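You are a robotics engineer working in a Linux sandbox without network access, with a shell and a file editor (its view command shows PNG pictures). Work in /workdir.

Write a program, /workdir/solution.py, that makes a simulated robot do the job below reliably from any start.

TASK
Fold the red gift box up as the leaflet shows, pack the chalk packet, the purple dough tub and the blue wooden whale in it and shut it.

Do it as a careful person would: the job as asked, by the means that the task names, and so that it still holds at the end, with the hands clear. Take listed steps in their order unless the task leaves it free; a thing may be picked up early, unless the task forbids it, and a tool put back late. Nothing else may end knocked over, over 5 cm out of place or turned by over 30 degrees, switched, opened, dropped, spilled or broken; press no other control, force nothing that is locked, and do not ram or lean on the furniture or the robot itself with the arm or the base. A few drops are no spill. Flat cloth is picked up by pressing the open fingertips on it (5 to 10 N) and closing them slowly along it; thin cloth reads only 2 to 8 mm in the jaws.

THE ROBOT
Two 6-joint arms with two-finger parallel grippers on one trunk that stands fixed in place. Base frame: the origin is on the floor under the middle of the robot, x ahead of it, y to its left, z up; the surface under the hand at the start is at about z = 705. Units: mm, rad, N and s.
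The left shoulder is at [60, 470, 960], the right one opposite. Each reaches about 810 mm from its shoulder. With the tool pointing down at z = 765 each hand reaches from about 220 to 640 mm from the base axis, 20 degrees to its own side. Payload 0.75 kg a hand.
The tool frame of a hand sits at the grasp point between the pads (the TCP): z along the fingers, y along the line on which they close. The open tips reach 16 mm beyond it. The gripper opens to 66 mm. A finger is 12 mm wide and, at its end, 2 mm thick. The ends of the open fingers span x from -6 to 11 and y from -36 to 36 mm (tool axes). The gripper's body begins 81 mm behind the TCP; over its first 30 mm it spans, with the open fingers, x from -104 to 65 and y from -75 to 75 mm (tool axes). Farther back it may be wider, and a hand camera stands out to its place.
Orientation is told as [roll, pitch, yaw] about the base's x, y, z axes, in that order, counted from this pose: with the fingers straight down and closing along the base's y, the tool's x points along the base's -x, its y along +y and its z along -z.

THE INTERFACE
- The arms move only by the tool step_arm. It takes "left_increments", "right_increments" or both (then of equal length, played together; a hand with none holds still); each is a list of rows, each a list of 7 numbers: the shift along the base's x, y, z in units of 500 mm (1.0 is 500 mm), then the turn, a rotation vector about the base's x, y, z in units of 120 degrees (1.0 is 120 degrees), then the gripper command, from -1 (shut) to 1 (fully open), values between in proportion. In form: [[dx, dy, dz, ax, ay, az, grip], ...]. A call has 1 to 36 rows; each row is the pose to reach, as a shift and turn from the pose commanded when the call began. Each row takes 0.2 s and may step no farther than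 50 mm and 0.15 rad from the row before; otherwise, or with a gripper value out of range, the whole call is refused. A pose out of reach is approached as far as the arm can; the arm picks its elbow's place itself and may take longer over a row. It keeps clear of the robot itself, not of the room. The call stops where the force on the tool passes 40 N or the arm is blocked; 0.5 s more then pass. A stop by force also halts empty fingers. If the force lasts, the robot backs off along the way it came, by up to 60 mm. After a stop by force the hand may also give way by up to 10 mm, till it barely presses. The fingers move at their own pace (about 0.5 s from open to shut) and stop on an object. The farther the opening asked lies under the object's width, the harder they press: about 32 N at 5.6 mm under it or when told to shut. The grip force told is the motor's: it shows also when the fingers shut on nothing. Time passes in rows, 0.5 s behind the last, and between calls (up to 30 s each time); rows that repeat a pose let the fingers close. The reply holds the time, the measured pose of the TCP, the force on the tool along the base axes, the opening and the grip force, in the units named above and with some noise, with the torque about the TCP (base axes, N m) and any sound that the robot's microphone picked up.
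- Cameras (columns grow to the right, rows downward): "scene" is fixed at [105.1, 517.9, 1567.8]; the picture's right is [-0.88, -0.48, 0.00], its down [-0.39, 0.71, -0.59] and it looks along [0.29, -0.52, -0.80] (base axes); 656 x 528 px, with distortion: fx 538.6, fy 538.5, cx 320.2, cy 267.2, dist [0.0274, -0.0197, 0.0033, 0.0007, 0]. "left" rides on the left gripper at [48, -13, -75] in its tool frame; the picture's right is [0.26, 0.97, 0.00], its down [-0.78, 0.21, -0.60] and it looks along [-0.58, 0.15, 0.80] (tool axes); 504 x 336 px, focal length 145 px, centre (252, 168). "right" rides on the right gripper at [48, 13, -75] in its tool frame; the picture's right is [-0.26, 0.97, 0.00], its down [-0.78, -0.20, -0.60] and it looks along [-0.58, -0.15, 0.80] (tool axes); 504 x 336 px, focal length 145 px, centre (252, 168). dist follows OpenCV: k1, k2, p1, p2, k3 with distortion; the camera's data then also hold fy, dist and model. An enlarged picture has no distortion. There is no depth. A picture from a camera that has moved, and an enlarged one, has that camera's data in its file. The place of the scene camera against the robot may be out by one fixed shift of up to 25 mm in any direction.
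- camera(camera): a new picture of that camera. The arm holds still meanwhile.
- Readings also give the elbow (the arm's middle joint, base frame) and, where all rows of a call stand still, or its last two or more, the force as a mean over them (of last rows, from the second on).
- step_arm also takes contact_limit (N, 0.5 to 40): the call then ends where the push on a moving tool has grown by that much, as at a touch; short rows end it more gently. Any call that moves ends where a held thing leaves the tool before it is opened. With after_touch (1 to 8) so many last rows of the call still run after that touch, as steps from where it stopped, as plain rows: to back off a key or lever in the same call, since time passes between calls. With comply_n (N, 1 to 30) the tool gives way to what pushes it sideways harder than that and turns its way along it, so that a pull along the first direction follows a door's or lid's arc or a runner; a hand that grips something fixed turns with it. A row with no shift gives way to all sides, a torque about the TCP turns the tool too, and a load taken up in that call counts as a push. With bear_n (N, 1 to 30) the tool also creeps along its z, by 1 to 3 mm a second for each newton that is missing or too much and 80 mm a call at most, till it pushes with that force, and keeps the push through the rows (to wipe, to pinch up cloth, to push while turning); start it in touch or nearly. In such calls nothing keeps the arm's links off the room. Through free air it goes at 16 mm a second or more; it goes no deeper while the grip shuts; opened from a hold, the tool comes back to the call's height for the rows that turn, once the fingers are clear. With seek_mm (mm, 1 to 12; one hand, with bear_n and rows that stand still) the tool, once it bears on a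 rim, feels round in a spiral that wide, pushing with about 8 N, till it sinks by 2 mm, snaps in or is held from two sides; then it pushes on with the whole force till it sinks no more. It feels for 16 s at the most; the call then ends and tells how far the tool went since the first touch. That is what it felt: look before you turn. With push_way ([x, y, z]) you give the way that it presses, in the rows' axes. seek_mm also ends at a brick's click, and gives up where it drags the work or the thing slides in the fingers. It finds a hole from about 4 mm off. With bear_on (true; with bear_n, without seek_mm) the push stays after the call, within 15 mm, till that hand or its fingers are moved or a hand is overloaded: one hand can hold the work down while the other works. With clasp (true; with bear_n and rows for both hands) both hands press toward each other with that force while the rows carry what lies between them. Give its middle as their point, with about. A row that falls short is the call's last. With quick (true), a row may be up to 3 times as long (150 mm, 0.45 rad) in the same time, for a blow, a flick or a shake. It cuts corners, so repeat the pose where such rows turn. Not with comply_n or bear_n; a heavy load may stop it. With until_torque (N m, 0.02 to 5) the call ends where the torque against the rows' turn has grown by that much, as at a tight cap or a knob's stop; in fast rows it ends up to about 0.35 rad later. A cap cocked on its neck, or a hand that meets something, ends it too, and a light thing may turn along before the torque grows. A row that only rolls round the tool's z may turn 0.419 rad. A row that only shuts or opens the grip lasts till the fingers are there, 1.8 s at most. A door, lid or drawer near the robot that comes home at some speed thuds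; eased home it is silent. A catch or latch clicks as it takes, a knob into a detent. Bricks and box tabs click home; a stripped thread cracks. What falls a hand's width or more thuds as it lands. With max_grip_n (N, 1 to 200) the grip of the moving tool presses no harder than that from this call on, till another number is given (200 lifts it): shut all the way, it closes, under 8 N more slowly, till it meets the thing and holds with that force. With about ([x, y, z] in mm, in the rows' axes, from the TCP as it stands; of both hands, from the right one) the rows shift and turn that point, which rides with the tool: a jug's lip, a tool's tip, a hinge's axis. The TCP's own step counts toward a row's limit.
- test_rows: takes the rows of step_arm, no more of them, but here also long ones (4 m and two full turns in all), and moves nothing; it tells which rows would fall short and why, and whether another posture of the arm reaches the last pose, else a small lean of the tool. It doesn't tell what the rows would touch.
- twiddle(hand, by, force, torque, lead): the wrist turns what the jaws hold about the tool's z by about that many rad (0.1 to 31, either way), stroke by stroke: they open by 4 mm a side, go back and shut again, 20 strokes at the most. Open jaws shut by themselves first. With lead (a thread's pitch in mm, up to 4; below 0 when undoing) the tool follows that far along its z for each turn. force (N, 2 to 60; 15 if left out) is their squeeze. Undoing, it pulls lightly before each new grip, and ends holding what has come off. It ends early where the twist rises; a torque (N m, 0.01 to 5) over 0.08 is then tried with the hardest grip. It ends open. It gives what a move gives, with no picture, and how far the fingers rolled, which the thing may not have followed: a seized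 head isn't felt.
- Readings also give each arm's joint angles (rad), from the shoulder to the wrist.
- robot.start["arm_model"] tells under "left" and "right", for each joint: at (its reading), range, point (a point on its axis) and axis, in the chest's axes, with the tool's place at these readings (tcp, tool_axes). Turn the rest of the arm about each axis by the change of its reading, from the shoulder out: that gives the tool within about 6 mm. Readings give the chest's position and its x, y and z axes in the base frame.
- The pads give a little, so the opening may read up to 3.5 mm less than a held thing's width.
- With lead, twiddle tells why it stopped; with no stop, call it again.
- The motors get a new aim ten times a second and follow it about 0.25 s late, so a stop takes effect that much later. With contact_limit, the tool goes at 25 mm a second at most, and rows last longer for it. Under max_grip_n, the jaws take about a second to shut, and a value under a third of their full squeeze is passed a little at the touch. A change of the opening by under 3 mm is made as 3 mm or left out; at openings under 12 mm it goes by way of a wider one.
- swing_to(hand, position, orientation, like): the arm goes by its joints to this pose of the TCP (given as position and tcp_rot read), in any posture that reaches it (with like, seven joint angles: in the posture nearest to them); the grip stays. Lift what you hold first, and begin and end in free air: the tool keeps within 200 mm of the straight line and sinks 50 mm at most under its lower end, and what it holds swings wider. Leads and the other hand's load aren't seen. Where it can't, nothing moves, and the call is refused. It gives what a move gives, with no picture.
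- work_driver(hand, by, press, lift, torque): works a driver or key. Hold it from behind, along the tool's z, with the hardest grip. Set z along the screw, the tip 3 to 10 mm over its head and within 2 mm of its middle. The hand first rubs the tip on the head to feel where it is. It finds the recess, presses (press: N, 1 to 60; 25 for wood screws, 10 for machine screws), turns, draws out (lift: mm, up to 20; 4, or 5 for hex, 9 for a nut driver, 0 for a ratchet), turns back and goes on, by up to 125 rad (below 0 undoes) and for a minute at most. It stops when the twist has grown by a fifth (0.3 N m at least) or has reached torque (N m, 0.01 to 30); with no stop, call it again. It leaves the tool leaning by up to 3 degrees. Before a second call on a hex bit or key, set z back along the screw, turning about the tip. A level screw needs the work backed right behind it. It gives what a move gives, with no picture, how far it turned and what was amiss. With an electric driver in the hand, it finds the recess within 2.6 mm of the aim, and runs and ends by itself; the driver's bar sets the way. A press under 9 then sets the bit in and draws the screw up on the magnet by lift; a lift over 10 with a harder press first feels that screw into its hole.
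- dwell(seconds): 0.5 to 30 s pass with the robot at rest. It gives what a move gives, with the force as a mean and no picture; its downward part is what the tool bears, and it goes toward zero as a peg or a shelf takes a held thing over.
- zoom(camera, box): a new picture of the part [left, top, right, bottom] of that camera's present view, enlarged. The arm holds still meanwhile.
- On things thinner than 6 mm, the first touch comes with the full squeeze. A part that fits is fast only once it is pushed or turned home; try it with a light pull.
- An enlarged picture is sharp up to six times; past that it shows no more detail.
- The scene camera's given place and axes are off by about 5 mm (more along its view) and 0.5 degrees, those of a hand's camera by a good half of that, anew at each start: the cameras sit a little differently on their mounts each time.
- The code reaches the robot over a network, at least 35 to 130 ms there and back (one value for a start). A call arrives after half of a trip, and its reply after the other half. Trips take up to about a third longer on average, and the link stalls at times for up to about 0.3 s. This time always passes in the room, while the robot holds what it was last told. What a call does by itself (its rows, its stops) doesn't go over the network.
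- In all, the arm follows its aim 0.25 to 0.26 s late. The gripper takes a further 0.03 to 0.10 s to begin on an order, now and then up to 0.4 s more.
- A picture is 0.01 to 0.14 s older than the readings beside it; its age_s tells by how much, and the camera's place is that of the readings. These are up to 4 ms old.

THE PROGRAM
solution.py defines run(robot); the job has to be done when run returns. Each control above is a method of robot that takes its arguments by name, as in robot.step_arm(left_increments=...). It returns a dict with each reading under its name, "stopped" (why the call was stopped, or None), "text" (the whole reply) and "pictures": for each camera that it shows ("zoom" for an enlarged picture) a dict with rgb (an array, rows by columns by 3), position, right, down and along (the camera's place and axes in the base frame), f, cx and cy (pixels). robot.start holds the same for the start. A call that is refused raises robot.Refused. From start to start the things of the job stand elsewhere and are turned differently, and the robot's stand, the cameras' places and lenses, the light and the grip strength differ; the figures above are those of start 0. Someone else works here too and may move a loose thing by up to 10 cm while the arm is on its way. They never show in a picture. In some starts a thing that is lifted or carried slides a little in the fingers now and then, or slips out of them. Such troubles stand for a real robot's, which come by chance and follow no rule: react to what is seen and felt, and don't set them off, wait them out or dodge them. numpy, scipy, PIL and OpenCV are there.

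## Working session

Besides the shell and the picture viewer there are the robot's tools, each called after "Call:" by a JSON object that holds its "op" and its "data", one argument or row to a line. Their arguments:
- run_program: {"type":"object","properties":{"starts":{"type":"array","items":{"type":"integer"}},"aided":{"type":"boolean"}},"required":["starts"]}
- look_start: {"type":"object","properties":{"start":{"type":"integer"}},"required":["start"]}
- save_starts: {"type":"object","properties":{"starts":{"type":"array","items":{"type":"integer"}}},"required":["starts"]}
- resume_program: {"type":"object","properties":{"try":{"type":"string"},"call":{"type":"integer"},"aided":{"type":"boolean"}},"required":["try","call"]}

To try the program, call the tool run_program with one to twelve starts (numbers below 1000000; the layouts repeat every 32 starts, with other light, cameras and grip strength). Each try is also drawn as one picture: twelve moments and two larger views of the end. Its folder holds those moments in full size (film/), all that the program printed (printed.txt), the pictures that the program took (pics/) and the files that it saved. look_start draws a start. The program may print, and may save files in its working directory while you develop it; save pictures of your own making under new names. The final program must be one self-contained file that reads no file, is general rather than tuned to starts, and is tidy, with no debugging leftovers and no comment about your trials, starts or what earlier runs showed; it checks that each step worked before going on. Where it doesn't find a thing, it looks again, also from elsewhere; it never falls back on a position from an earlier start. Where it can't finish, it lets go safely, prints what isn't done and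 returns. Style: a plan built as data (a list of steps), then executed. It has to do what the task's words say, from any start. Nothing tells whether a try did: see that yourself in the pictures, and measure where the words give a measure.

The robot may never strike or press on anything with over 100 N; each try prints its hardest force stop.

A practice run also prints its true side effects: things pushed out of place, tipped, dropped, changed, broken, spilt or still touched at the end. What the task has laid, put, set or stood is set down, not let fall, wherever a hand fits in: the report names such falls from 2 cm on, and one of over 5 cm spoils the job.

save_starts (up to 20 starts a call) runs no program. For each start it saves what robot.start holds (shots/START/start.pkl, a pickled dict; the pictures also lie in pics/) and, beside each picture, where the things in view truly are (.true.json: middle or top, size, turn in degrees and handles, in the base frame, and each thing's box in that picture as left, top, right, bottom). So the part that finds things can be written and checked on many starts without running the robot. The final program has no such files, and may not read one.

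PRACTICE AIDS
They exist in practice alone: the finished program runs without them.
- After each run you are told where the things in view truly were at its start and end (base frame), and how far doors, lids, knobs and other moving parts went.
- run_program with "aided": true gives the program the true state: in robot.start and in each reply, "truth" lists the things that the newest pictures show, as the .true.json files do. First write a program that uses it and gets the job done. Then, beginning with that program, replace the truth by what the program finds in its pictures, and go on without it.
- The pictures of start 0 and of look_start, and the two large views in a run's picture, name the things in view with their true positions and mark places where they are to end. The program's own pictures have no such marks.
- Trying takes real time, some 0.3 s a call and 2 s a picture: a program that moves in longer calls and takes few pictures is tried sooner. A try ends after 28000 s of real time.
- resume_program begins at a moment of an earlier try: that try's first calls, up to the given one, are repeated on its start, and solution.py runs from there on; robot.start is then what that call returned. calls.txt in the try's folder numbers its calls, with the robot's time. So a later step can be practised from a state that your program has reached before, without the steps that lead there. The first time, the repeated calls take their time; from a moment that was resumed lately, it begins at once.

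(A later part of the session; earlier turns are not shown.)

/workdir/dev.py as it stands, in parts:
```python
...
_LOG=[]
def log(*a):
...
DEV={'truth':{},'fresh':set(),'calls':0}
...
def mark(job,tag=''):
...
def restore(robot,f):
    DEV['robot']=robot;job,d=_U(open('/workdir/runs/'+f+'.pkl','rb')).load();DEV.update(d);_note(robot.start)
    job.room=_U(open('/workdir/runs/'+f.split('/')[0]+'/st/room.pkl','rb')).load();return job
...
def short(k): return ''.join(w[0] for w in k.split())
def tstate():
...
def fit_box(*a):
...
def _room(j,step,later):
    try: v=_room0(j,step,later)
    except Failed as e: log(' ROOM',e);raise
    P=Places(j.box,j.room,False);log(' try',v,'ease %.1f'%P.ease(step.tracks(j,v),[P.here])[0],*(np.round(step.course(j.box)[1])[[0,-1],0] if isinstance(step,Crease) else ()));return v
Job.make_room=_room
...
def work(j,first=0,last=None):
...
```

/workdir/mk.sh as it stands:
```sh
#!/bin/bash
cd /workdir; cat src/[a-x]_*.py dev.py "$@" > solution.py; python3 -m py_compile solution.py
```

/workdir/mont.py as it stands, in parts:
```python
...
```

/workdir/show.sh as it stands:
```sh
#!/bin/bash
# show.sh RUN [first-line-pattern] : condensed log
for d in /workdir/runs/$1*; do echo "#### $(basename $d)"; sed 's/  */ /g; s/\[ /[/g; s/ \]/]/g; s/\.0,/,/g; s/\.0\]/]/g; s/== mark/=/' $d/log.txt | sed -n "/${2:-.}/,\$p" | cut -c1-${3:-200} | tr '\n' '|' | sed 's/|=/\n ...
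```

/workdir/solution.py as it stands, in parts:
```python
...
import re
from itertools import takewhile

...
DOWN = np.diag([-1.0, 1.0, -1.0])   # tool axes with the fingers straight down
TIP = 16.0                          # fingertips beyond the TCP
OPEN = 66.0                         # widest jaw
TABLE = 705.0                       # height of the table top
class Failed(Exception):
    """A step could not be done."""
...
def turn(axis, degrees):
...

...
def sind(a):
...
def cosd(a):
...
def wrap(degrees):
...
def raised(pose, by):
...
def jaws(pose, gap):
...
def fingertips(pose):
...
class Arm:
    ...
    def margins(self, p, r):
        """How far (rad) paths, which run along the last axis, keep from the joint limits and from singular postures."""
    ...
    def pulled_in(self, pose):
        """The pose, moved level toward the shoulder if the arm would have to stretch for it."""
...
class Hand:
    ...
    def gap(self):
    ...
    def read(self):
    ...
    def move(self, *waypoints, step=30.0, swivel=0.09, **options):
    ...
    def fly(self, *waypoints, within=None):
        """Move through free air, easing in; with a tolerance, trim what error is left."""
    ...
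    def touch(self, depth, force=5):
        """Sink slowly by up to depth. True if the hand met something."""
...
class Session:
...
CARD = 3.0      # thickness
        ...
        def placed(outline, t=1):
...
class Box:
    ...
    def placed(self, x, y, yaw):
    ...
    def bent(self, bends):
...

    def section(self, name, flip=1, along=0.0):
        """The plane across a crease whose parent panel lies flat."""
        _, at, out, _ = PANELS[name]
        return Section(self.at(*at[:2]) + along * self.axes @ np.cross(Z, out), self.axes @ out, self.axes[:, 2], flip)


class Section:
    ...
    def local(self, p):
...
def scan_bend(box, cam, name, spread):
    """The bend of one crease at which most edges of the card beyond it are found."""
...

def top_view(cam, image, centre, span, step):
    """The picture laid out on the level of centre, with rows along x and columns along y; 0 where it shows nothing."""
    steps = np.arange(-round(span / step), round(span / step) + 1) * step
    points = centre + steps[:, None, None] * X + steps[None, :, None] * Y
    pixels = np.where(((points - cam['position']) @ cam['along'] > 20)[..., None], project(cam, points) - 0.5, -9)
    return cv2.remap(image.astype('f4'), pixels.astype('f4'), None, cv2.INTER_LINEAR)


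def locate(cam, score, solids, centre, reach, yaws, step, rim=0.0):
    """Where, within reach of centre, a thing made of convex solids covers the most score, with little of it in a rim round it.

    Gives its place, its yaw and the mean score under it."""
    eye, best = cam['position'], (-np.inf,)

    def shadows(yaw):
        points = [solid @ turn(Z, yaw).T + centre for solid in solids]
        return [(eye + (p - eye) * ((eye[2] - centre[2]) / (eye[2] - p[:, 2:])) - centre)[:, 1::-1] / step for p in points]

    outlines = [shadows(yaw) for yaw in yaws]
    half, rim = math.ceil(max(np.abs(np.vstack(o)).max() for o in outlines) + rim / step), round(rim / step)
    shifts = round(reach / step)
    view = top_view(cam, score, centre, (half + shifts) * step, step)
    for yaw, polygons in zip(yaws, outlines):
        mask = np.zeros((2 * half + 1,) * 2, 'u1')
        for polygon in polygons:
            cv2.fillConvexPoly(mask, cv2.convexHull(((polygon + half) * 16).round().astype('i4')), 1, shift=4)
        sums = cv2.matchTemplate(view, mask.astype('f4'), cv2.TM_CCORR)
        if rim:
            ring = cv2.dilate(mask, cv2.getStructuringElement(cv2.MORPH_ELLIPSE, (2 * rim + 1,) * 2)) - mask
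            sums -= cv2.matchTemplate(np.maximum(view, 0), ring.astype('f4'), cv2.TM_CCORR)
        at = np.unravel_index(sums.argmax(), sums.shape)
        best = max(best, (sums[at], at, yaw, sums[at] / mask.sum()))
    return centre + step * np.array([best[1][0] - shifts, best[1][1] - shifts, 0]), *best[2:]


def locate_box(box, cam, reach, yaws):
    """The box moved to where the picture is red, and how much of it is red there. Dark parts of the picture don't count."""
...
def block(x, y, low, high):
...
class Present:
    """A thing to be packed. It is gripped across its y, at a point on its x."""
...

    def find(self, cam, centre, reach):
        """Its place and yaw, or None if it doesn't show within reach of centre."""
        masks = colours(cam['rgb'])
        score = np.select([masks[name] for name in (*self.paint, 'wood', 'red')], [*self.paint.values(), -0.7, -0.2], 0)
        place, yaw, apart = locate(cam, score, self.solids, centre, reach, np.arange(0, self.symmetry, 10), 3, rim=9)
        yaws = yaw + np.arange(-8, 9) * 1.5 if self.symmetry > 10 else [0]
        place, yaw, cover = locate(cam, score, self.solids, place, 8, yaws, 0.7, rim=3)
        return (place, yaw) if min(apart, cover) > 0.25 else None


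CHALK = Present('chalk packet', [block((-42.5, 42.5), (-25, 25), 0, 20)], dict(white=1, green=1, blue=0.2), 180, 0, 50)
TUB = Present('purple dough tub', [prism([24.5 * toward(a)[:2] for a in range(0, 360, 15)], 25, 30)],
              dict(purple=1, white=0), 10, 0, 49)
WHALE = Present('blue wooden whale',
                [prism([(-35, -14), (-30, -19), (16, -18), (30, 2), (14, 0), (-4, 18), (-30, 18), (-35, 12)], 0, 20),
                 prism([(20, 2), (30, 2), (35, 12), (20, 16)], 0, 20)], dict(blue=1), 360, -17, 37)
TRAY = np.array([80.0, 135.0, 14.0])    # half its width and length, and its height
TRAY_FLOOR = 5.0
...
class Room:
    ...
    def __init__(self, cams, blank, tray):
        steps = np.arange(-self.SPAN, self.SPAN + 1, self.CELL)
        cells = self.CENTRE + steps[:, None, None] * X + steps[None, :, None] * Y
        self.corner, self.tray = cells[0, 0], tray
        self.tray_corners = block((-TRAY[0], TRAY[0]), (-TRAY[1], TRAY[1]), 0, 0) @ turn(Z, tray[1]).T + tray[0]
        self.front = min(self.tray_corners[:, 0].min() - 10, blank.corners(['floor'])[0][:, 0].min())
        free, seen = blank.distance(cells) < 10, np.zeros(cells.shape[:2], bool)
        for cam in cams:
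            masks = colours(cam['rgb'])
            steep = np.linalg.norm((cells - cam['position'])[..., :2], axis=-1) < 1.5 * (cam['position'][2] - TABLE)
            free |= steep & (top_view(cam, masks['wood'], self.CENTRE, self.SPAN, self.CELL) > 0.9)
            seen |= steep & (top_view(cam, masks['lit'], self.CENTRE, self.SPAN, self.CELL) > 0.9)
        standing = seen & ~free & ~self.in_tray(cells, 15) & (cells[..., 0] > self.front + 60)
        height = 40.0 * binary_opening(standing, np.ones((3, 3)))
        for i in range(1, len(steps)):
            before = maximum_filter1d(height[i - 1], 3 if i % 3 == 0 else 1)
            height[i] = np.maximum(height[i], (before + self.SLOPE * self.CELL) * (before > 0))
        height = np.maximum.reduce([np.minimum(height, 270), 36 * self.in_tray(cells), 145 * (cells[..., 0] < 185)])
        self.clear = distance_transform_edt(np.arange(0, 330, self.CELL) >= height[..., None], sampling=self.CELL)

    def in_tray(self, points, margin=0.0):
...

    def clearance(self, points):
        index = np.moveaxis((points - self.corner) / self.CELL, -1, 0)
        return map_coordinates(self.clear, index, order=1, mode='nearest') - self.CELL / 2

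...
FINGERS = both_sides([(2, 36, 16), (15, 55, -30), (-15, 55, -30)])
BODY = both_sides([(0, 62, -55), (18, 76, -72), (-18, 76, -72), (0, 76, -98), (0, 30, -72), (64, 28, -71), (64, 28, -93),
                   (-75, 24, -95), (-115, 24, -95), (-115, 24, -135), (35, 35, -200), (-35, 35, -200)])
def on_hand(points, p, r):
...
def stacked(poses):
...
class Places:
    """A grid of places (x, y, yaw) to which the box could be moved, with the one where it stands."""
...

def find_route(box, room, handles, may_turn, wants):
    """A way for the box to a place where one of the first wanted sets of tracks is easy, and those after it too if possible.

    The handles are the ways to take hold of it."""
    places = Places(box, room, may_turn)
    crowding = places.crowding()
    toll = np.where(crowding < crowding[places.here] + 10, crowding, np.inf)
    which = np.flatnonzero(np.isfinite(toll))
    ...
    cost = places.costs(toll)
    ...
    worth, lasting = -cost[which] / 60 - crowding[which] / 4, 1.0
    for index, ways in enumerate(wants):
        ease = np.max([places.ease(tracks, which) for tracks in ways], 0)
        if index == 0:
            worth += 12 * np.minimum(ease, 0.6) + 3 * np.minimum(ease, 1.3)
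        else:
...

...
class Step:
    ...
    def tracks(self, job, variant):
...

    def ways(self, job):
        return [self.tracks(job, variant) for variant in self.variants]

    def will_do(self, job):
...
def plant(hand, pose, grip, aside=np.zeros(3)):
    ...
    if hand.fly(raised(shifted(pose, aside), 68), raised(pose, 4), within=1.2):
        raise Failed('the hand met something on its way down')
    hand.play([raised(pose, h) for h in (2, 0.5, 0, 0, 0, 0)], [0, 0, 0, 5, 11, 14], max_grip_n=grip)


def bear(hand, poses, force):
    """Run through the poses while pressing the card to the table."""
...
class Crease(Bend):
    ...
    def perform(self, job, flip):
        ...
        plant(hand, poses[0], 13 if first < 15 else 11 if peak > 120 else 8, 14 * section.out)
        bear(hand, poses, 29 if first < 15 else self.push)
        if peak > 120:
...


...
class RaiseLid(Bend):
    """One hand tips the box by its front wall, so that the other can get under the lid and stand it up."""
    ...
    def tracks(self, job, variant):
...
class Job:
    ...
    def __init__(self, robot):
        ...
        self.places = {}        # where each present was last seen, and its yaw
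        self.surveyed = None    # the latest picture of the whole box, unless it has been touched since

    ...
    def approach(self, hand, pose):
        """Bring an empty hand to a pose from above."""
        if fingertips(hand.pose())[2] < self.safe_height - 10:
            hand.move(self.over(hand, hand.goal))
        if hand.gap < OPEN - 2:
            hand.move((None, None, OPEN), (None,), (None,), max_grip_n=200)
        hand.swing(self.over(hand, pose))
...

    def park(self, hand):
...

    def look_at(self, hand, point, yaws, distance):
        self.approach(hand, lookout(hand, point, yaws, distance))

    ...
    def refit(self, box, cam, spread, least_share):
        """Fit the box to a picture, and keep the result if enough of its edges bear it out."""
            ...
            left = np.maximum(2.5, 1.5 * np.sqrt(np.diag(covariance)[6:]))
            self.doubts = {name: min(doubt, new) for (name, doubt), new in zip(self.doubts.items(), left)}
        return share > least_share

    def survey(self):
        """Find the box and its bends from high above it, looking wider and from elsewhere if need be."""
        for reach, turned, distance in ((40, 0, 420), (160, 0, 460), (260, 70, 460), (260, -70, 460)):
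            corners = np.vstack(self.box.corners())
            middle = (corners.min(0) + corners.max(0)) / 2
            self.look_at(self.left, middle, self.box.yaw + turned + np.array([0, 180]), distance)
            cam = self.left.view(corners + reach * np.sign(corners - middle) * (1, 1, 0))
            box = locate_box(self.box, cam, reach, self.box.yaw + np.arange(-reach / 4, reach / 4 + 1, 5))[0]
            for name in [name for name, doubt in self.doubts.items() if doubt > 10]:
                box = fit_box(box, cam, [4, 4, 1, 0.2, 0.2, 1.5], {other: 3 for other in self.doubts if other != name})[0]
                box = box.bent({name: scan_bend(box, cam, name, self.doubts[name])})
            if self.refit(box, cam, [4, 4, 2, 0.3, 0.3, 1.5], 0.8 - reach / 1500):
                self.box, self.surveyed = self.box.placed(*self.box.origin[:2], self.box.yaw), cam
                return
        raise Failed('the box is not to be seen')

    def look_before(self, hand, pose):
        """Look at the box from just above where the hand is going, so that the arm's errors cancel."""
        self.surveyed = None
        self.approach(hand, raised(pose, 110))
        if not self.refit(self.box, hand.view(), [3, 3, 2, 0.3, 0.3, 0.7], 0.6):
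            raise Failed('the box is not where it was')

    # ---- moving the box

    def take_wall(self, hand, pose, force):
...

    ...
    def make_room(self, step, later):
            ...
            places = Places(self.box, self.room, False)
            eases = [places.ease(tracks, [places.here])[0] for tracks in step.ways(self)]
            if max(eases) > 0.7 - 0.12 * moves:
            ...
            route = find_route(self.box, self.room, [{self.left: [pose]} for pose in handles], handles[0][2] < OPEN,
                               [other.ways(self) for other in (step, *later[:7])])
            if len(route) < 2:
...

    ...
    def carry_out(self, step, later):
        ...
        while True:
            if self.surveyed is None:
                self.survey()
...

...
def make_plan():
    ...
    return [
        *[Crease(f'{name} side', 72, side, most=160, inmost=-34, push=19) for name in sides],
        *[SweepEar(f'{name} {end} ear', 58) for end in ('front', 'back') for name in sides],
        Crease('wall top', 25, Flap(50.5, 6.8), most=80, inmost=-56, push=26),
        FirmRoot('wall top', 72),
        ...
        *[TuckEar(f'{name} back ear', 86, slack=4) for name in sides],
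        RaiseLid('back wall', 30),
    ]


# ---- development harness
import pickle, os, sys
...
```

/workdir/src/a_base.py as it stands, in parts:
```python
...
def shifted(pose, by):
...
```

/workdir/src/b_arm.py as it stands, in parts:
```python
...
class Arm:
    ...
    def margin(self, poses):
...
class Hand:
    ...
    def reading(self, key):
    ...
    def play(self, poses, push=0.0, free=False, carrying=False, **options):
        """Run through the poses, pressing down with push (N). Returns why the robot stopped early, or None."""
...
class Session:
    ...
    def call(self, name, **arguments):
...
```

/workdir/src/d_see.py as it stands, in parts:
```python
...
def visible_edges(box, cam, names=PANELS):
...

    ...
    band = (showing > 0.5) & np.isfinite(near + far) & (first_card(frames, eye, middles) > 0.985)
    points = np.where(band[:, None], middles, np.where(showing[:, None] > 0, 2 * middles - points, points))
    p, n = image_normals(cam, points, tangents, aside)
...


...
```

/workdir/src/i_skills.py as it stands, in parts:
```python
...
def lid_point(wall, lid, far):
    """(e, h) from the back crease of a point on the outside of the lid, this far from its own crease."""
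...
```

```bash
cd /workdir && cat > ed.py <<'E'
def sub(p,a,b,n=1):
    p='/workdir/'+(p if '.' in p else 'src/'+p+'.py');s=open(p).read();assert a in s,(p,a);open(p,'w').write(s.replace(a,b) if n==0 else s.replace(a,b,n))
def between(p,a,b,new):
    p='/workdir/'+(p if '.' in p else 'src/'+p+'.py');s=open(p).read();i=s.index(a);k=s.index(b,i) if b else len(s);open(p,'w').write(s[:i]+new+s[k:])
E
python3 - <<'E'
from ed import *
sub('d_see',"    points = np.where(band[:, None], middles, np.where(showing[:, None] > 0, 2 * middles - points, points))",
"    points = points + (middles - points) * np.select([band, showing > 0], [1, 2])[:, None]      # red ends where a cut edge begins")
sub('i_skills',"bear(hand, poses, 29 if first < 15 else self.push)","bear(hand, poses, self.push)")
sub('m_plan',"most=160, inmost=-34, push=19","most=160, inmost=-34, push=21")
sub('m_plan',"inmost=-56, push=26","inmost=-56, push=24")
# locate with a filter
sub('d_see',"def locate(cam, score, solids, centre, reach, yaws, step, rim=0.0):","def locate(cam, score, solids, centre, reach, yaws, step, rim=0.0, allowed=None):")
sub('d_see',"""    view = top_view(cam, score, centre, (half + shifts) * step, step)
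""","""    view, places = top_view(cam, score, centre, (half + shifts) * step, step), level_grid(centre, reach, step)
    barred = np.zeros(places.shape[:2], bool) if allowed is None else ~allowed(places)
""")
sub('d_see',"""    shifts = round(reach / step)
    view, places = top_view(cam, score, centre, (half + shifts) * step, step),""","""    view, places = top_view(cam, score, centre, (half + round(reach / step)) * step, step),""")
sub('d_see',"""        at = np.unravel_index(sums.argmax(), sums.shape)
""","""        sums[barred] = -mask.size
        at = np.unravel_index(sums.argmax(), sums.shape)
""")
sub('d_see',"    return centre + step * np.array([best[1][0] - shifts, best[1][1] - shifts, 0]), *best[2:]","    return places[best[1]], *best[2:]")
between('d_see',"def top_view(","    pixels = np.where",'''def level_grid(centre, span, step):
    """Points on the level of centre, with rows along x and columns along y."""
    steps = np.arange(-round(span / step), round(span / step) + 1) * step
    return centre + steps[:, None, None] * X + steps[None, :, None] * Y


def top_view(cam, image, centre, span, step):
    """The picture laid out on a level grid; 0 where it shows nothing."""
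    points = level_grid(centre, span, step)
''')
sub('e_room',"""        steps = np.arange(-self.SPAN, self.SPAN + 1, self.CELL)
        cells = self.CENTRE + steps[:, None, None] * X + steps[None, :, None] * Y
""","""        cells = level_grid(self.CENTRE, self.SPAN, self.CELL)
""")
sub('e_room',"range(1, len(steps))","range(1, len(cells))")
sub('e_room',"def find(self, cam, centre, reach):","def find(self, cam, centre, reach, allowed=None):")
sub('e_room',"np.arange(0, self.symmetry, 10), 3, rim=9)","np.arange(0, self.symmetry, 10), 3, 9, allowed)")
sub('e_room',"""        return (place, yaw) if min(apart, cover) > 0.25 else None
""","""        return (place, yaw) if min(apart, cover) > 0.25 else None

    def corners(self, place, yaw):
        return np.vstack(self.solids) @ turn(Z, yaw).T + place

    def distance(self, points, place, yaw):
        \"\"\"About how far the points are from it.\"\"\"
        own, corners = (points - place) @ turn(Z, yaw), np.vstack(self.solids)
        return np.linalg.norm(own - np.clip(own, corners.min(0) * (1, 1, 0), corners.max(0)), axis=-1)
""")
sub('e_room',"""    def clearance(""","""    def is_open(self, points):
        \"\"\"Whether nothing but the tray or the box stood at these places.\"\"\"
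        return self.clearance(points * (1, 1, 0) + (TABLE + 30 + 35 * self.in_tray(points, 30))[..., None] * Z) > 5

    def clearance(""")
# planner: steps rate places themselves
between('h_place',"def find_route(","    places = Places(",'''def find_route(box, room, handles, may_turn, wants):
    """A way for the box to a place that suits the first of the wants, and those after it too if possible.

    The handles are the ways to take hold of it; each want rates places."""
''')
sub('h_place',"""    for index, ways in enumerate(wants):
        ease = np.max([places.ease(tracks, which) for tracks in ways], 0)
""","""    for index, want in enumerate(wants):
        ease = want(places, which).max(0)
""")
sub('i_skills',"""    def ways(self, job):
        return [self.tracks(job, variant) for variant in self.variants]
""","""    def eases(self, job, places, which):
        \"\"\"How easy each variant would be with the box at these places.\"\"\"
        return np.array([places.ease(self.tracks(job, variant), which) for variant in self.variants])
""")
sub('l_job',"eases = [places.ease(tracks, [places.here])[0] for tracks in step.ways(self)]","eases = step.eases(self, places, [places.here])[:, 0]")
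sub('l_job',"[other.ways(self) for other in (step, *later[:7])])","[partial(other.eases, self) for other in (step, *later[:7])])")
sub('a_base',"from itertools import takewhile","from functools import partial\nfrom itertools import product, takewhile")
# survey with a second view
between('l_job',"    def survey(self):","    def look_before",'''    def survey(self):
        """Find the box and its bends from high above it, looking wider and from elsewhere if need be."""
        fresh, yaws = [name for name, doubt in self.doubts.items() if doubt > 10], np.array([0, 180])
        for reach, turned, distance in ((40, 0, 420), (160, 0, 460), (260, 70, 460), (260, -70, 460)):
            cam = self.overview(reach, turned + yaws, distance)
            box = locate_box(self.box, cam, reach, self.box.yaw + np.arange(-reach / 4, reach / 4 + 1, 5))[0]
            for name in fresh:
                box = fit_box(box, cam, [4, 4, 1, 0.2, 0.2, 1.5], {other: 3 for other in self.doubts if other != name})[0]
                box = box.bent({name: scan_bend(box, cam, name, self.doubts[name])})
            if self.refit(box, cam, [4, 4, 2, 0.3, 0.3, 1.5], 0.8 - reach / 1500):
                break
        else:
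            raise Failed('the box is not to be seen')
        if any(self.doubts[name] > 5 for name in fresh):
            self.refit(self.box, self.overview(40, yaws + 60, 330), [4, 4, 2, 0.3, 0.3, 1.5], 0.7)
        self.box, self.surveyed = self.box.placed(*self.box.origin[:2], self.box.yaw), True

    def overview(self, reach, yaws, distance):
        corners = np.vstack(self.box.corners())
        middle = (corners.min(0) + corners.max(0)) / 2
        self.look_at(self.left, middle, self.box.yaw + yaws, distance)
        return self.left.view(corners + reach * np.sign(corners - middle) * (1, 1, 0))

''')
sub('l_job',"min(doubt, new) for","min(doubt, new, 8) for")
sub('l_job',"self.surveyed = None    # the latest picture of the whole box, unless it has been touched since","self.surveyed = False   # whether the box has been seen whole since it was last touched")
sub('l_job',"self.surveyed = None","self.surveyed = False",0)
sub('l_job',"if self.surveyed is None:","if not self.surveyed:")
sub('l_job',"""    def look_at(""","""    def make_way_for(self, hand):
        self.park(self.right if hand is self.left else self.left)

    def look_at(""")
sub('l_job',"""    # ---- moving the box
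""",'''    # ---- keeping track of the presents

    def on_ground(self, place):
        """The point of the box's floor, the tray's floor or the table under a place."""
        in_box = (np.abs(self.box.local(place)[:2]) < (90, 75)).all()
        return np.r_[place[:2], TABLE + (CARD if in_box else TRAY_FLOOR * self.room.in_tray(place))]

    def find(self, present):
        """Look for a present where it was last, then farther round, then in the box and in the tray."""
        last = self.places[present.name][0]
        for point, reach, yaws in ((last, 110, (0, 180)), (last, 220, (90, -90)), (self.box.origin, 220, (45, -135)),
                                   (self.room.tray[0], 260, (45, -135))):
            hand, point = self.left if point[1] > 0 else self.right, self.on_ground(point)
            self.make_way_for(hand)
            self.look_at(hand, point, yaws, 200 + reach)
            cam = hand.view(point + block(*[(-reach - 40, reach + 40)] * 2, 0, 0))
            seen = present.find(cam, point, reach, self.room.is_open)
            if seen:
                self.places[present.name] = self.on_ground(seen[0]), seen[1]
                return
        raise Failed(f'the {present.name} is not to be seen')

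    # ---- moving the box
''')
sub('c_box',"""    def section(self""","""    def local(self, points):
        return (points - self.origin) @ self.axes

    def section(self""")
sub('l_job',"""            if fingertips(hand.pose())[2] < self.safe_height - 10:
                hand.move(jaws(""","""            if fingertips(hand.pose())[2] < self.safe_height - 10:
                if hand.gap > 25 and hand.squeeze > 4:
                    hand.touch(fingertips(hand.pose())[2] - TABLE)
                hand.move(jaws(""")
sub('dev.py',"P.ease(step.tracks(j,v),[P.here])[0]","step.eases(j,P,[P.here]).max()")
sub('m_plan',"""        RaiseLid('back wall', 30),
""","""        RaiseLid('back wall', 30),
        Pack(CHALK, (-34, 0), 90),
        Pack(TUB, (36, 39), 90),
        Pack(WHALE, (38, -19), 0),
""")
E
cat > src/j_pack.py <<'E'
# ---------------------------------------------------------------- packing

PRESENTS = CHALK, TUB, WHALE


def about_z(degrees):
    return Rotation.from_euler('z', np.reshape(degrees, (-1, 1)), degrees=True).as_matrix().reshape(*np.shape(degrees), 3, 3)


def grasps_of(present):
    """Poses of the hand on a present, in the present's own axes, and how awkward each of them is."""
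    poses, costs = [], []
    for flip, lean, roll in product((0, 180), (0, 18, -18, 35, -35), (0, 8, -8)):
        axes = turn(Z, flip) @ turn(Y, lean) @ turn(X, roll) @ DOWN
        height = 6 + 4 * abs(sind(lean)) + present.width / 2 * abs(sind(roll))
        poses.append(((present.grip_at, 0, height) - TIP * axes[:, 2], axes))
        costs.append(abs(lean) / 150 + abs(roll) / 20)
    return *stacked(poses), np.array(costs)


def holding(spots, p, r):
    """The poses of a hand with the grasp (p, r) on a present at spots (x, y, z, yaw)."""
    turns = about_z(spots[..., 3])
    return spots[..., :3] + (turns @ p[..., None])[..., 0], turns @ r


def way_between(source, target, height):
    """Spots from a source up to a height, across, and down to a target."""
    change = target - source
    change[..., 3] = wrap(change[..., 3])
    way = source[..., None, :] + change[..., None, :] * np.array([0, 0, 0.25, 0.5, 0.75, 1, 1])[:, None]
    way[..., 1:-1, 2] = TABLE + height
    return way


class Pack(Step):
    """Put a present in its place in the box; if no hand reaches both, the right hand first sets it down for the left."""

    tries, GRIP, OVER_TRAY, OVER_WALL = 6, 9, 46, 68

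    def __init__(self, present, slot, yaw):
        self.present, self.slot, self.yaw = present, slot, yaw
        self.name = f'pack the {present.name}'

    def slots(self, box):
        return np.array([(*box.at(*self.slot, CARD), box.yaw + self.yaw + half) for half in (0, 180)])

    def poses(self, box, flip):
        p, r, _ = grasps_of(self.present)
        pose = holding(self.slots(box)[int(flip > 0)], p[0], r[0])
        return [raised(pose, self.OVER_WALL), pose]

    def eases(self, job, places, which):
        """The lid must not stand between the box and the tray."""
        facing = cosd(places.all[which, 2])
        return np.minimum(super().eases(job, places, which), 0.9 + 2 * facing)

    def beyond(self, job):
        """How far the present lies outside the part of the floor that the lid's flaps leave free."""
        corners = job.box.local(self.present.corners(*job.places[self.present.name]))[:, :2]
        return np.maximum((-83, -63) - corners, corners - (83, 74)).max()

    def done(self, job):
        return self.beyond(job) <= 0

    def will_do(self, job):
        return self.beyond(job) < 10

    def rate(self, job, hand, sources, targets, height):
        """How easily a hand takes the present from each source to each target with each grasp."""
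        p, r, costs = grasps_of(self.present)
        p, r = holding(way_between(sources[:, None, None], targets[:, None], height), p[:, None], r[:, None])
        fingers = on_hand(FINGERS - np.sign(FINGERS) * Y * (OPEN - self.present.width - 8) / 2, p, r)
        body = on_hand(BODY, p, r)
        gaps = [job.room.clearance(body) / 25, job.box.distance(body) / 12, 0.4 + job.box.distance(fingers) / 12]
        gaps += [0.3 + other.distance(fingers, *job.places[other.name]) / 15 for other in PRESENTS if other is not self.present]
        return np.min([np.minimum(hand.arm.margins(p, r) / 0.2, 1), *[gap.min((-1, -2)) for gap in gaps]], 0) - costs

    def halfway_spots(self, job):
        """Free spots on the table or in the tray, as near to both shoulders as may be."""
        room, points = job.room, level_grid(np.array([400, 0, TABLE]), 200, 20).reshape(-1, 3)
        free = room.in_tray(points, -52) | (room.clearance(points + 15 * Z) > 50) & (points[:, 0] > room.front + 60)
        free &= job.box.distance(points + 30 * Z) > 70
        for other in PRESENTS:
            free &= (other is self.present) | (other.distance(points, *job.places[other.name]) > 55)
        points = points[free]
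        farther = np.hypot(points[:, 0] - job.left.arm.shoulder[0], np.abs(points[:, 1]) + job.left.arm.shoulder[1])
        return np.array([(*job.on_ground(point), yaw) for point in points[np.argsort(farther)[:16:2]] for yaw in range(0, 360, 30)])

    def choose(self, job):
        """The hand, grasp, source and target of the next carry, and its height."""
        place, yaw = job.places[self.present.name]
        sources = np.array([(*place, yaw + more) for more in (range(0, 180, 30) if self.present is TUB else (0,))])
        slots, spots = self.slots(job.box), self.halfway_spots(job)
        options = [(hand, slots, self.OVER_WALL, self.rate(job, hand, sources, slots, self.OVER_WALL)) for hand in (job.left, job.right)]
        if max(option[3].max() for option in options) < 0.5 and len(spots):
            onward = self.rate(job, job.left, spots, slots, self.OVER_WALL).max((1, 2))[:, None]
            first = self.rate(job, job.right, sources, spots, self.OVER_TRAY)
            options.append((job.right, spots, self.OVER_TRAY, 0.8 * np.minimum(first, onward) + 0.1 * (first + onward) - 0.15))
        hand, targets, height, eases = max(options, key=lambda option: option[3].max())
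        source, target, grasp = np.unravel_index(eases.argmax(), eases.shape)
        if eases.max() < -0.7:
            raise Failed('it lies where no hand can take it')
        return hand, [part[grasp] for part in grasps_of(self.present)[:2]], sources[source], targets[target], height

    def pick(self, job, hand, grasp, spot):
        """Close in on the present by sight and grip it. Gives the spot where it was."""
        present = self.present
        job.make_way_for(hand)
        job.approach(hand, hand.arm.pulled_in(raised(holding(spot, *grasp), 110)))
        for height in (38, 0):
            seen = present.find(hand.view(spot[:3] + block((-75, 75), (-75, 75), 0, 20)), spot[:3], 24)
            turned = seen and (seen[1] - spot[3] + present.symmetry / 2) % present.symmetry - present.symmetry / 2
            if not seen or abs(turned) > 30:
                raise Failed(f'the {present.name} is not where it was')
            spot = np.r_[seen[0], spot[3] + turned * (present is not TUB)]
            hand.fly(raised(holding(spot, *grasp), 38), within=1.5)
        if hand.move(holding(spot, *grasp), step=4, contact_limit=16) and hand.pose()[0][2] > holding(spot, *grasp)[0][2] + 6:
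            raise Failed('the hand met something on its way down')
        hand.move((None, None, 0), *[(None,)] * 4, max_grip_n=self.GRIP)
        if abs(hand.gap - present.width) > 8:
            raise Failed(f'the hand has missed the {present.name}')
        return spot

    def perform(self, job, variant):
        present = self.present
        job.find(present)
        if self.done(job):
            return
        hand, grasp, source, target, height = self.choose(job)
        way = list(zip(*holding(way_between(self.pick(job, hand, grasp, source), target, height), *grasp)))
        stopped = hand.move(*way[1:-1], (None,), step=14, swivel=0.07, carrying=True) or \
            hand.move(raised(way[-1], 14), step=6, carrying=True)
        job.places[present.name] = job.on_ground(fingertips(hand.pose())), target[3]
        if stopped or hand.gap < present.width - 10:
            raise Failed(f'the {present.name} has not come along')
        hand.move(raised(way[-1], -2), step=1.5, contact_limit=9)
        hand.move(jaws(hand.pose(), hand.gap + 9), (None,), (None,))
        hand.move(raised(hand.goal, 75), step=12)
        job.find(present)
        job.park(job.right)
E
sed -i 's/for height in (38, 0):/for _ in range(2):/' src/j_pack.py
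cat >> dev.py <<'E'
_choose0=Pack.choose
def _choose(s,j):
    r=_choose0(s,j);z=r[1][1][:,2];log(' carry',r[0].name,'lean %.0f roll %.0f'%(np.degrees(np.arcsin(z[0])),np.degrees(np.arcsin(z[1]))),r[2].round(),r[3].round());return r
Pack.choose=_choose
_pf0=Present.find
def _pf(s,cam,centre,reach,allowed=None):
    r=_pf0(s,cam,centre,reach,allowed);t=DEV['truth'].get(s.name) if s.name in DEV['fresh'] else None
    if reach>30 or not r: log('  f',DEV['calls'],short(s.name),reach,r and (r[0][:2].round(),round(r[1])),t and ((np.array(t['centre'])-(r[0] if r else 0)).round(),round(t['yaw']),round(t['tilt'])))
    return r
Present.find=_pf
E
cat > r.py <<'E'
def run(robot):
    j=restore(robot,'067_start29/st/695');j.surveyed=False;j.doubts['left lid wing']=3
    work(j,19)
E
./mk.sh r.py; cat > t.py <<'E'
exec(open('solution.py').read())
import time
class R: start={}
j=restore(R,'067_start29/st/695');_LOG.append(sys.stdout)
j.box=j.box.placed(380,260,0)
for st in make_plan()[19:]:
    t=time.time();st.choose(j);print(time.time()-t)
E
python3 t.py
```

```text
 carry right lean -18 roll 0 [ 497. -147.  710.  113.] [320.   0. 705. 150.]
1.7554786205291748
 carry right lean 0 roll 0 [ 418. -183.  710.    0.] [320.   0. 705.   0.]
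4.7339136600494385
 carry right lean 0 roll 0 [ 333. -193.  710.  278.] [320.   0. 705.   0.]
1.7401037216186523
```

Call:
{"op": "resume_program", "data": {
  "try": "067_start29",
  "call": 695,
  "aided": true
}}

```text
start 29: the program ran to its end; ended at 1813 s after 202 calls; force stops 6, the hardest at 44 N; side effects: none; picture: runs/068_start29/film.png
truly, at the start (base frame, mm): red gift box middle [504.0, 307.0, 706.0], turned -6.0 degrees; chalk packet middle [495.0, -142.0, 720.0], turned -67.0 degrees; red gift box inside top [504.0, 309.0, 708.0], turned -6.0 degrees; purple dough tub middle [417.0, -179.0, 725.0], turned -72.0 degrees; blue wooden whale middle [333.0, -190.0, 720.0], turned -80.0 degrees; red gift box left front ear middle [376.0, 218.0, 706.0], turned to -0.0 degrees (shut 90.0, open 0.0); red gift box left side middle [387.0, 320.0, 706.0], turned to 0.0 degrees (shut 90.0, open 0.0); red gift box front wall middle [493.0, 205.0, 706.0], turned to -0.0 degrees (shut 90.0, open 0.0); red gift box wall top middle [490.0, 177.0, 706.0], turned to -0.0 degrees (shut 90.0, open 0.0); tray of presents middle [414.0, -169.0, 712.0], turned -72.0 degrees; red gift box inner wall middle [487.0, 148.0, 706.0], turned to -0.0 degrees (shut 90.0, open 0.0); red gift box left back ear middle [398.0, 421.0, 706.0], turned to 0.0 degrees (shut 90.0, open 0.0); red gift box right front ear middle [609.0, 193.0, 706.0], turned to -0.0 degrees (shut 90.0, open 0.0); red gift box back wall middle [515.0, 409.0, 706.0], turned to -0.0 degrees (shut 90.0, open 0.0); red gift box right side middle [620.0, 295.0, 706.0], turned to 0.0 degrees (shut 90.0, open 0.0); left birch drawer middle [431.0, 194.0, 591.0], slid to 0.0 (shut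 0.0, open 304.0)
truly, at the end (base frame, mm): red gift box middle [352.0, 228.0, 706.0], turned -70.0 degrees; chalk packet middle [337.0, 258.0, 718.0], turned -160.0 degrees; red gift box inside top [354.0, 229.0, 708.0], turned -70.0 degrees; purple dough tub middle [403.0, 212.0, 723.0], turned -51.0 degrees; blue wooden whale middle [348.0, 182.0, 718.0], turned -70.0 degrees; red gift box lid flap middle [521.0, 291.0, 866.0], turned to 99.1 degrees (shut 90.0, open 0.0); red gift box left lid wing middle [457.0, 358.0, 813.0], turned to 94.7 degrees (shut 90.0, open 0.0); red gift box right lid wing middle [516.0, 198.0, 813.0], turned to 94.7 degrees (shut 90.0, open 0.0); red gift box lid middle [499.0, 282.0, 799.0], turned to 10.7 degrees (shut 90.0, open 0.0); red gift box wall top middle [283.0, 203.0, 758.0], turned to 84.5 degrees (shut 90.0, open 0.0); glockenspiel mallet middle [562.0, -420.0, 713.0], turned -90.0 degrees; red gift box left back ear middle [400.0, 313.0, 732.0], turned to 86.8 degrees (shut 90.0, open 0.0); red gift box right back ear middle [441.0, 194.0, 732.0], turned to 92.6 degrees (shut 90.0, open 0.0); red gift box back wall middle [442.0, 261.0, 724.0], turned to 42.8 degrees (shut 90.0, open 0.0); red gift box left side middle [320.0, 314.0, 732.0], turned to 90.2 degrees (shut 90.0, open 0.0); red gift box right side middle [384.0, 142.0, 732.0], turned to 89.4 degrees (shut 90.0, open 0.0)
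truly, parts that move: red gift box left front ear turns from 90 (shut) to 0 (open) degrees: -0 at the start, -0 to -0 on the way, -0 at the end; red gift box left side turns from 90 (shut) to 0 (open) degrees: 0 at the start, 0 to 90.2 on the way, 90.2 at the end; red gift box front wall turns from 90 (shut) to 0 (open) degrees: -0 at the start, -0 to 90.5 on the way, 89.5 at the end; red gift box wall top turns from 90 (shut) to 0 (open) degrees: -0 at the start, -0 to 84.5 on the way, 84.5 at the end; red gift box inner wall turns from 90 (shut) to 0 (open) degrees: -0 at the start, -0 to 97.7 on the way, 94.6 at the end; red gift box left back ear turns from 90 (shut) to 0 (open) degrees: 0 at the start, 0 to 145.1 on the way, 86.8 at the end; red gift box right front ear turns from 90 (shut) to 0 (open) degrees: -0 at the start, -0 to 89.6 on the way, 89.6 at the end; red gift box back wall turns from 90 (shut) to 0 (open) degrees: -0 at the start, -0.3 to 90.5 on the way, 42.8 at the end
```

```bash
cd /workdir && ./show.sh 068
```

```text
#### 068_start29
= 695 19 pack the chalk packet t1494| S 698 0.91 355,222/170 [1 -7 -2] rlw=104/95 | move [356. 223. 170.] [356. 223. 290.] 9| l 702 0.97 354,224/170 [0 -5 0] iw=90/95 | S 714 0.92 352,221/-70 [1 -7 -1] | try 1 ease 1.6| f 718 cp 110 (array([500., -147.]), 113) (array([-5., 5., 10.]), -67, 0)| carry right lean 0 roll -8 [500. -147. 710. 113.] [320. 0. 705. 30.]| f 740 cp 110 (array([322., -1.]), 30) (array([-4., 6., 10.]), -150, 0)| S 745 0.93 352,221/-70 [0 -7 -1] | try 1 ease 1.6| f 749 cp 110 (array([322., -1.]), 30) (array([-4., 6., 10.]), -150, 0)| carry left lean 0 roll 0 [322. -1. 705. 30.] [341. 253. 708. 19.]| f 774 cp 110 (array([339., 251.]), 20) (array([-3., 7., 10.]), -160, 0)| S 777 0.92 351,221/-70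 [0 -6 -1] 
= 777 20 pack the purple dough tub t1621| try 1 ease 1.6| f 781 pdt 110 (array([420., -182.]), 0) (array([-3., 4., 15.]), -72, 0)| carry right lean 0 roll 0 [420. -182. 710. 0.] [320. 0. 705. 0.]| f 803 pdt 110 (array([317., 1.]), 0) (array([-3., 6., 15.]), -71, 0)| S 807 0.93 351,221/-70 [0 -7 -1] | try 1 ease 1.6| f 810 pdt 110 (array([313., 3.]), 0) (array([1., 4., 15.]), -71, 0)| carry left lean 0 roll 0 [313. 3. 705. 0.] [400. 200. 708. 19.]| f 834 pdt 110 (array([396., 200.]), 0) (array([-0., 9., 15.]), -52, 0)| S 837 0.93 352,221/-70 [0 -7 -1] 
= 837 21 pack the blue wooden whale t1713| try 1 ease 1.6| f 841 bww 110 (array([336., -193.]), 280) (array([-3., 3., 10.]), -80, 0)| carry right lean 0 roll 0 [336. -193. 710. 280.] [320. 0. 705. 150.]| f 862 bww 110 (array([321., -1.]), 148) (array([-3., 6., 10.]), 149, 0)| S 867 0.94 352,221/-70 [0 -7 -1] | try 1 ease 1.6| f 871 bww 110 (array([322., -1.]), 148) (array([-4., 6., 10.]), 149, 0)| carry left lean 0 roll 0 [322. -1. 705. 148.] [347. 179. 708. -71.]| f 894 bww 110 (array([349., 176.]), 288) (array([-1., 6., 10.]), -70, 0)| S 897 0.92 352,221/-70 [0 -7 -1] 
= 897 end|bw=43 lbe=87 llw=95 ls=90 l=11 lf=99 rbe=93 rlw=95 rs=89 wt=84 @352,228,706 y-70 t0|
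```

```bash
cd /workdir && ls runs/068_start29/pics/*.png | tail -4; ls runs/068_start29/film; python3 mont.py v/m.png 2 1.3 1.3 $(ls runs/068_start29/pics/*.png | tail -2) $(ls runs/068_start29/film/*.png | tail -2); cat e9.py | head -60
```

```text
runs/068_start29/pics/940_zoom.png
runs/068_start29/pics/944_zoom.png
runs/068_start29/pics/958_zoom.png
runs/068_start29/pics/961_zoom.png
00_761s.png
01_802s.png
02_896s.png
03_945s.png
04_1050s.png
05_1106s.png
06_1228s.png
07_1296s.png
08_1475s.png
09_1554s.png
10_1724s.png
11_1813s.png
GRIP=11
class Job:
    def __init__(s,robot):
        s.session=Session(robot);s.left=Hand(s.session,'left');s.right=Hand(s.session,'right');s.bent={};s.lift=0
        s.scene={k:v for k,v in robot.start['pictures']['scene'].items() if k!='rgb'}
    def zoom(s,P,size=110):
        u,v=project(s.scene,P);return s.session.call('zoom',camera='scene',box=[int(b) for b in(max(0,u-size*.62),max(0,v-size/2),min(656,u+size*.62),min(528,v+size/2))])['pictures']['zoom']
    def calibrate(s,poses):
        h=s.left;arm=h.arm;seen=[];spread=np.radians([1.5,1.5,1.5,2,2.5,2]);pics=[]
        for k,(dx,dy,z,yaw,ld,l) in enumerate(poses):
            h.fly((s.box.origin+[dx,dy,z],tool(yaw,ld,l)));pic=h.picture();keep(pic);pics.append(pic)
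            if k==0: arm.mount=find_mount(arm,pics)
            b,_,q=fit_box(s.box,[arm.camera(pic)],[15,15,10,3,3,3] if k<1 else [8,8,5,2,2,2],{})
            p,r=h.pose();seen.append((pic['angles'],(p-b.origin)@b.axes,b.axes.T@r))
            def misfit(x):
                out=[x[:6]/spread];R=turn(Z,x[8]);T=np.array([x[6],x[7],705])
                for a,p,r in seen:
                    P,S=arm.forward(a+x[:6]);out+=[(T+R@p-P)/1.5,log_rot(R@r@S.T)/.006]
                return np.concatenate(out)
            r=least_squares(misfit,np.r_[arm.offsets,s.box.origin[:2],heading(s.box.axes[:,0])],loss='soft_l1');x=r.x
            arm.offsets=x[:6];s.box=Box([x[6],x[7],705],turn(Z,x[8]));h.goal=(*h.pose(),OPEN)
        log('cal',np.degrees(x[:6]),arm.mount[:3],x[6:],np.abs(r.fun[6:]).mean().round(2),tstate())
    def look(s,pose,moved=9):
        h=s.left;p=np.r_[pose[0][:2],s.box.origin[2]+125]
        a,r,_=h.goal;tip=a+TIP*r[:,2];up=exp_rot(np.cross(r[:,2],-Z)/np.sinc(math.acos(min(1,-r[2,2]))/np.pi))@r
        if a[2]<p[2]-15 or r[2,2]>-.97: h.move((np.r_[tip[:2],max(a[2],p[2])],up,OPEN))
        h.swing(p,pose[1]);pic=h.picture();keep(pic,dict(box=s.box.__dict__,bent=dict(s.bent),off=h.arm.offsets,mount=h.arm.mount))
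        s.box.bends.update({k:v for k,v in truebox().bends.items() if k in DEV['fresh']})
        T=truebox();prior=Box(T.origin+(13,-1,0),T.axes,s.box.bends);moved=4
        s.box,doubt,q=fit_box(prior,[h.arm.camera(pic)],[moved,moved,2.5,.4,.4,moved/3],s.bent)
        s.bent={k:max(2,v) for k,v in doubt.items()};T=truebox()
        log('look',DEV['calls'],'%.2f'%q,s.box.origin-T.origin,'%.1f'%np.degrees(log_rot(s.box.axes@T.axes.T))[2],*['%s=%.0f~%.0f'%(short(k),s.box.bends[k],v) for k,v in doubt.items()],'|',tstate())
        if np.linalg.norm(s.box.origin-T.origin-(13,-1.5,0))>2.5: s.box=Box(T.origin+(13,-1.5,0),T.axes,s.box.bends)
        s.box.bends.update({k:T.bends[k] for k in s.bent if k in DEV['fresh']})
    def st(s,tag,sec=None):
        h=s.left;tag+=' t%d'%s.session.last['time'];p,r=h.pose();t=p+TIP*r[:,2];y=r[:,1]*(sec.flip if sec else 1)*h.gap/2
        log(' ',tag,DEV['calls'],*(('A',sec.local(t-y),'B',sec.local(t+y)) if sec else (t,)),'g',h.gap,h.squeeze,'F',np.round(h.reading('ft_force')),tstate())
    def plant(s,pose,grip=8,flip=0):
        h=s.left
        out=pose[1][:,1]*flip
        h.fly(raised((pose[0]+out*14,*pose[1:]),68),raised(pose,4),within=1.2)
        e=h.pose()[0]-raised(pose,4)[0]
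        if np.abs(e).max()>2: log('  plant',e)
        h.play([raised(pose,d) for d in(2,.5,0,0,0,0)],[0,0,0,5,11,14],max_grip_n=grip);log('  F',np.round(h.reading('ft_force')))
    def bear(s,P,f=19): return s.left.play(P,f-3,bear_n=f,push_way=[0,0,-1])
    def total(s,name): return s.box.bends[name]+(s.box.bends['inner wall'] if name=='wall top' else 0)
    def pinch(s,name,most,flap=None,inmost=-23,along=0):
        h=s.left;flap=flap or Flap(panel_length(name))
        def plan(flip):
            sec=s.box.section(name,flip,along);bend=s.total(name)+(1 if name=='front wall' else 0)
            a,c=flap.course(bend,most,inmost);r0=-2.4 if bend<5 else SQUARE
            g=flap.jaw_gap(bend,SQUARE,a);n=2+int((OPEN-g)/8)
            P=[sec.pose(a,CARD,r0,OPEN)]*2+[(*sec.pose(a,CARD,r0,max(g,v))[:2],v) for v in [*np.linspace(OPEN,g-8,n+1)[1:],g-8,g-8]]
            for b,r in c[1:]+c[-1:]*2: g=max(CARD,flap.jaw_gap(b,r,a));P+=[(*sec.pose(a,CARD,r,g)[:2],max(0,g-8))]
            return sec,a,c,P
        flip=max((1,-1),key=lambda f:h.arm.margin(plan(f)[3]))
        s.look(plan(flip)[3][0]);sec,a,c,P=plan(flip)
        log(' pinch',name,round(a,1),np.array(c[-1]),'margin %.2f'%h.arm.margin(P))
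        s.plant(P[0],11 if c[0][0]<5 else DEV.get('grip',8),flip)
        if DEV.get('pics'): s.zoom(sec.origin,50);s.st('planted',sec)
```

View /workdir/v/m.png

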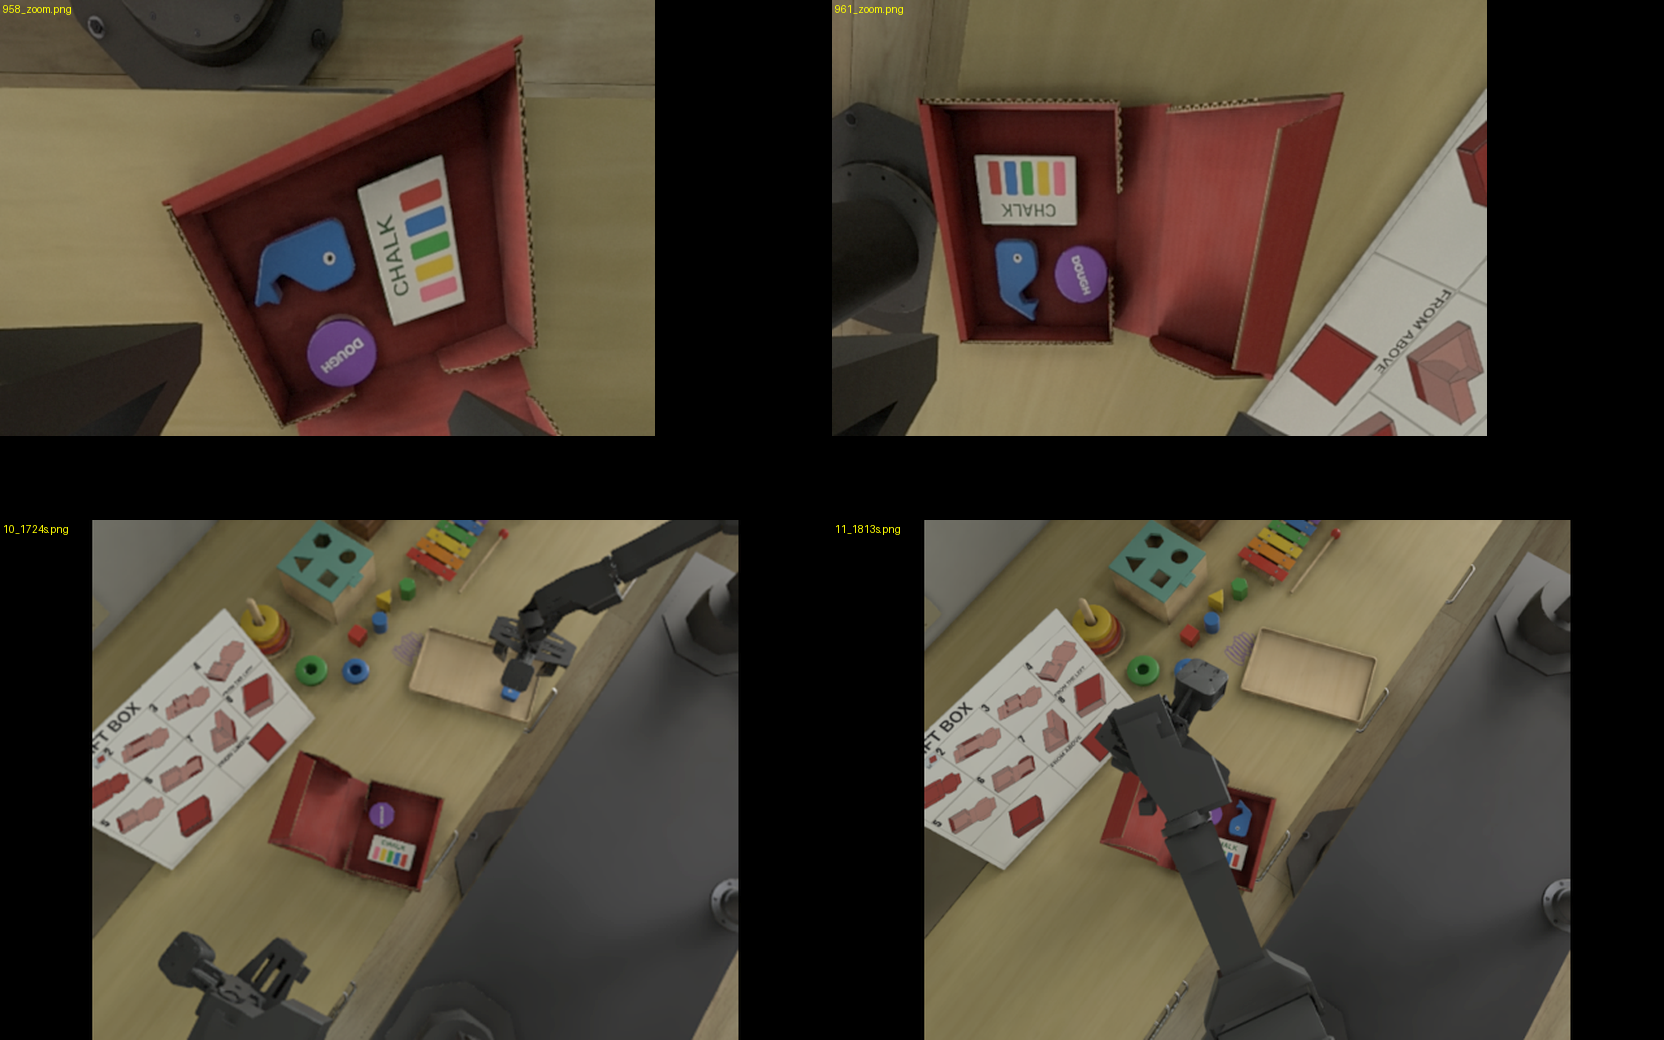

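```bash
cd /workdir && cat > r.py <<'E'
def run(robot):
    j=restore(robot,'068_start29/st/897');h=j.left
    def P(box,flip,bw,l,far=125): return box.section('back wall',flip).pose(*lid_point(bw,l,far),0,66,1)
    flip=max((1,-1),key=lambda f:h.arm.margin([P(j.box,f,*a) for a in((43,11),(90,30),(90,90))]))
    def st(tag):
        j.session.call('camera',camera='left');a=tstate();j.session.call('camera',camera='scene');log(tag,DEV['calls'],np.round(h.reading('ft_force')),a,'||',tstate())
    p0=shifted(P(j.box,flip,43,11),25*j.box.axes[:,1])
    j.approach(h,raised(p0,50));h.fly(p0);st('start')
    for seg in ([(43,11),(60,12)],[(75,14)],[(88,17)],[(89,40)],[(88,60)],[(87,70)],[(84,77)],[(82,83)],[(85,86)],[(90,90)]):
        s=h.move(*[P(j.box,flip,*a) for a in seg],step=5);st(str(seg[-1])+str(s))
    mark(j)
    h.play([h.goal]*8,10,bear_n=15,push_way=[0,0,-1]);st('pressed')
    h.move(raised(h.goal,60),step=4);st('off');j.session.call('dwell',seconds=10);st('later')
E
./mk.sh r.py
```

```text
(no output)
```

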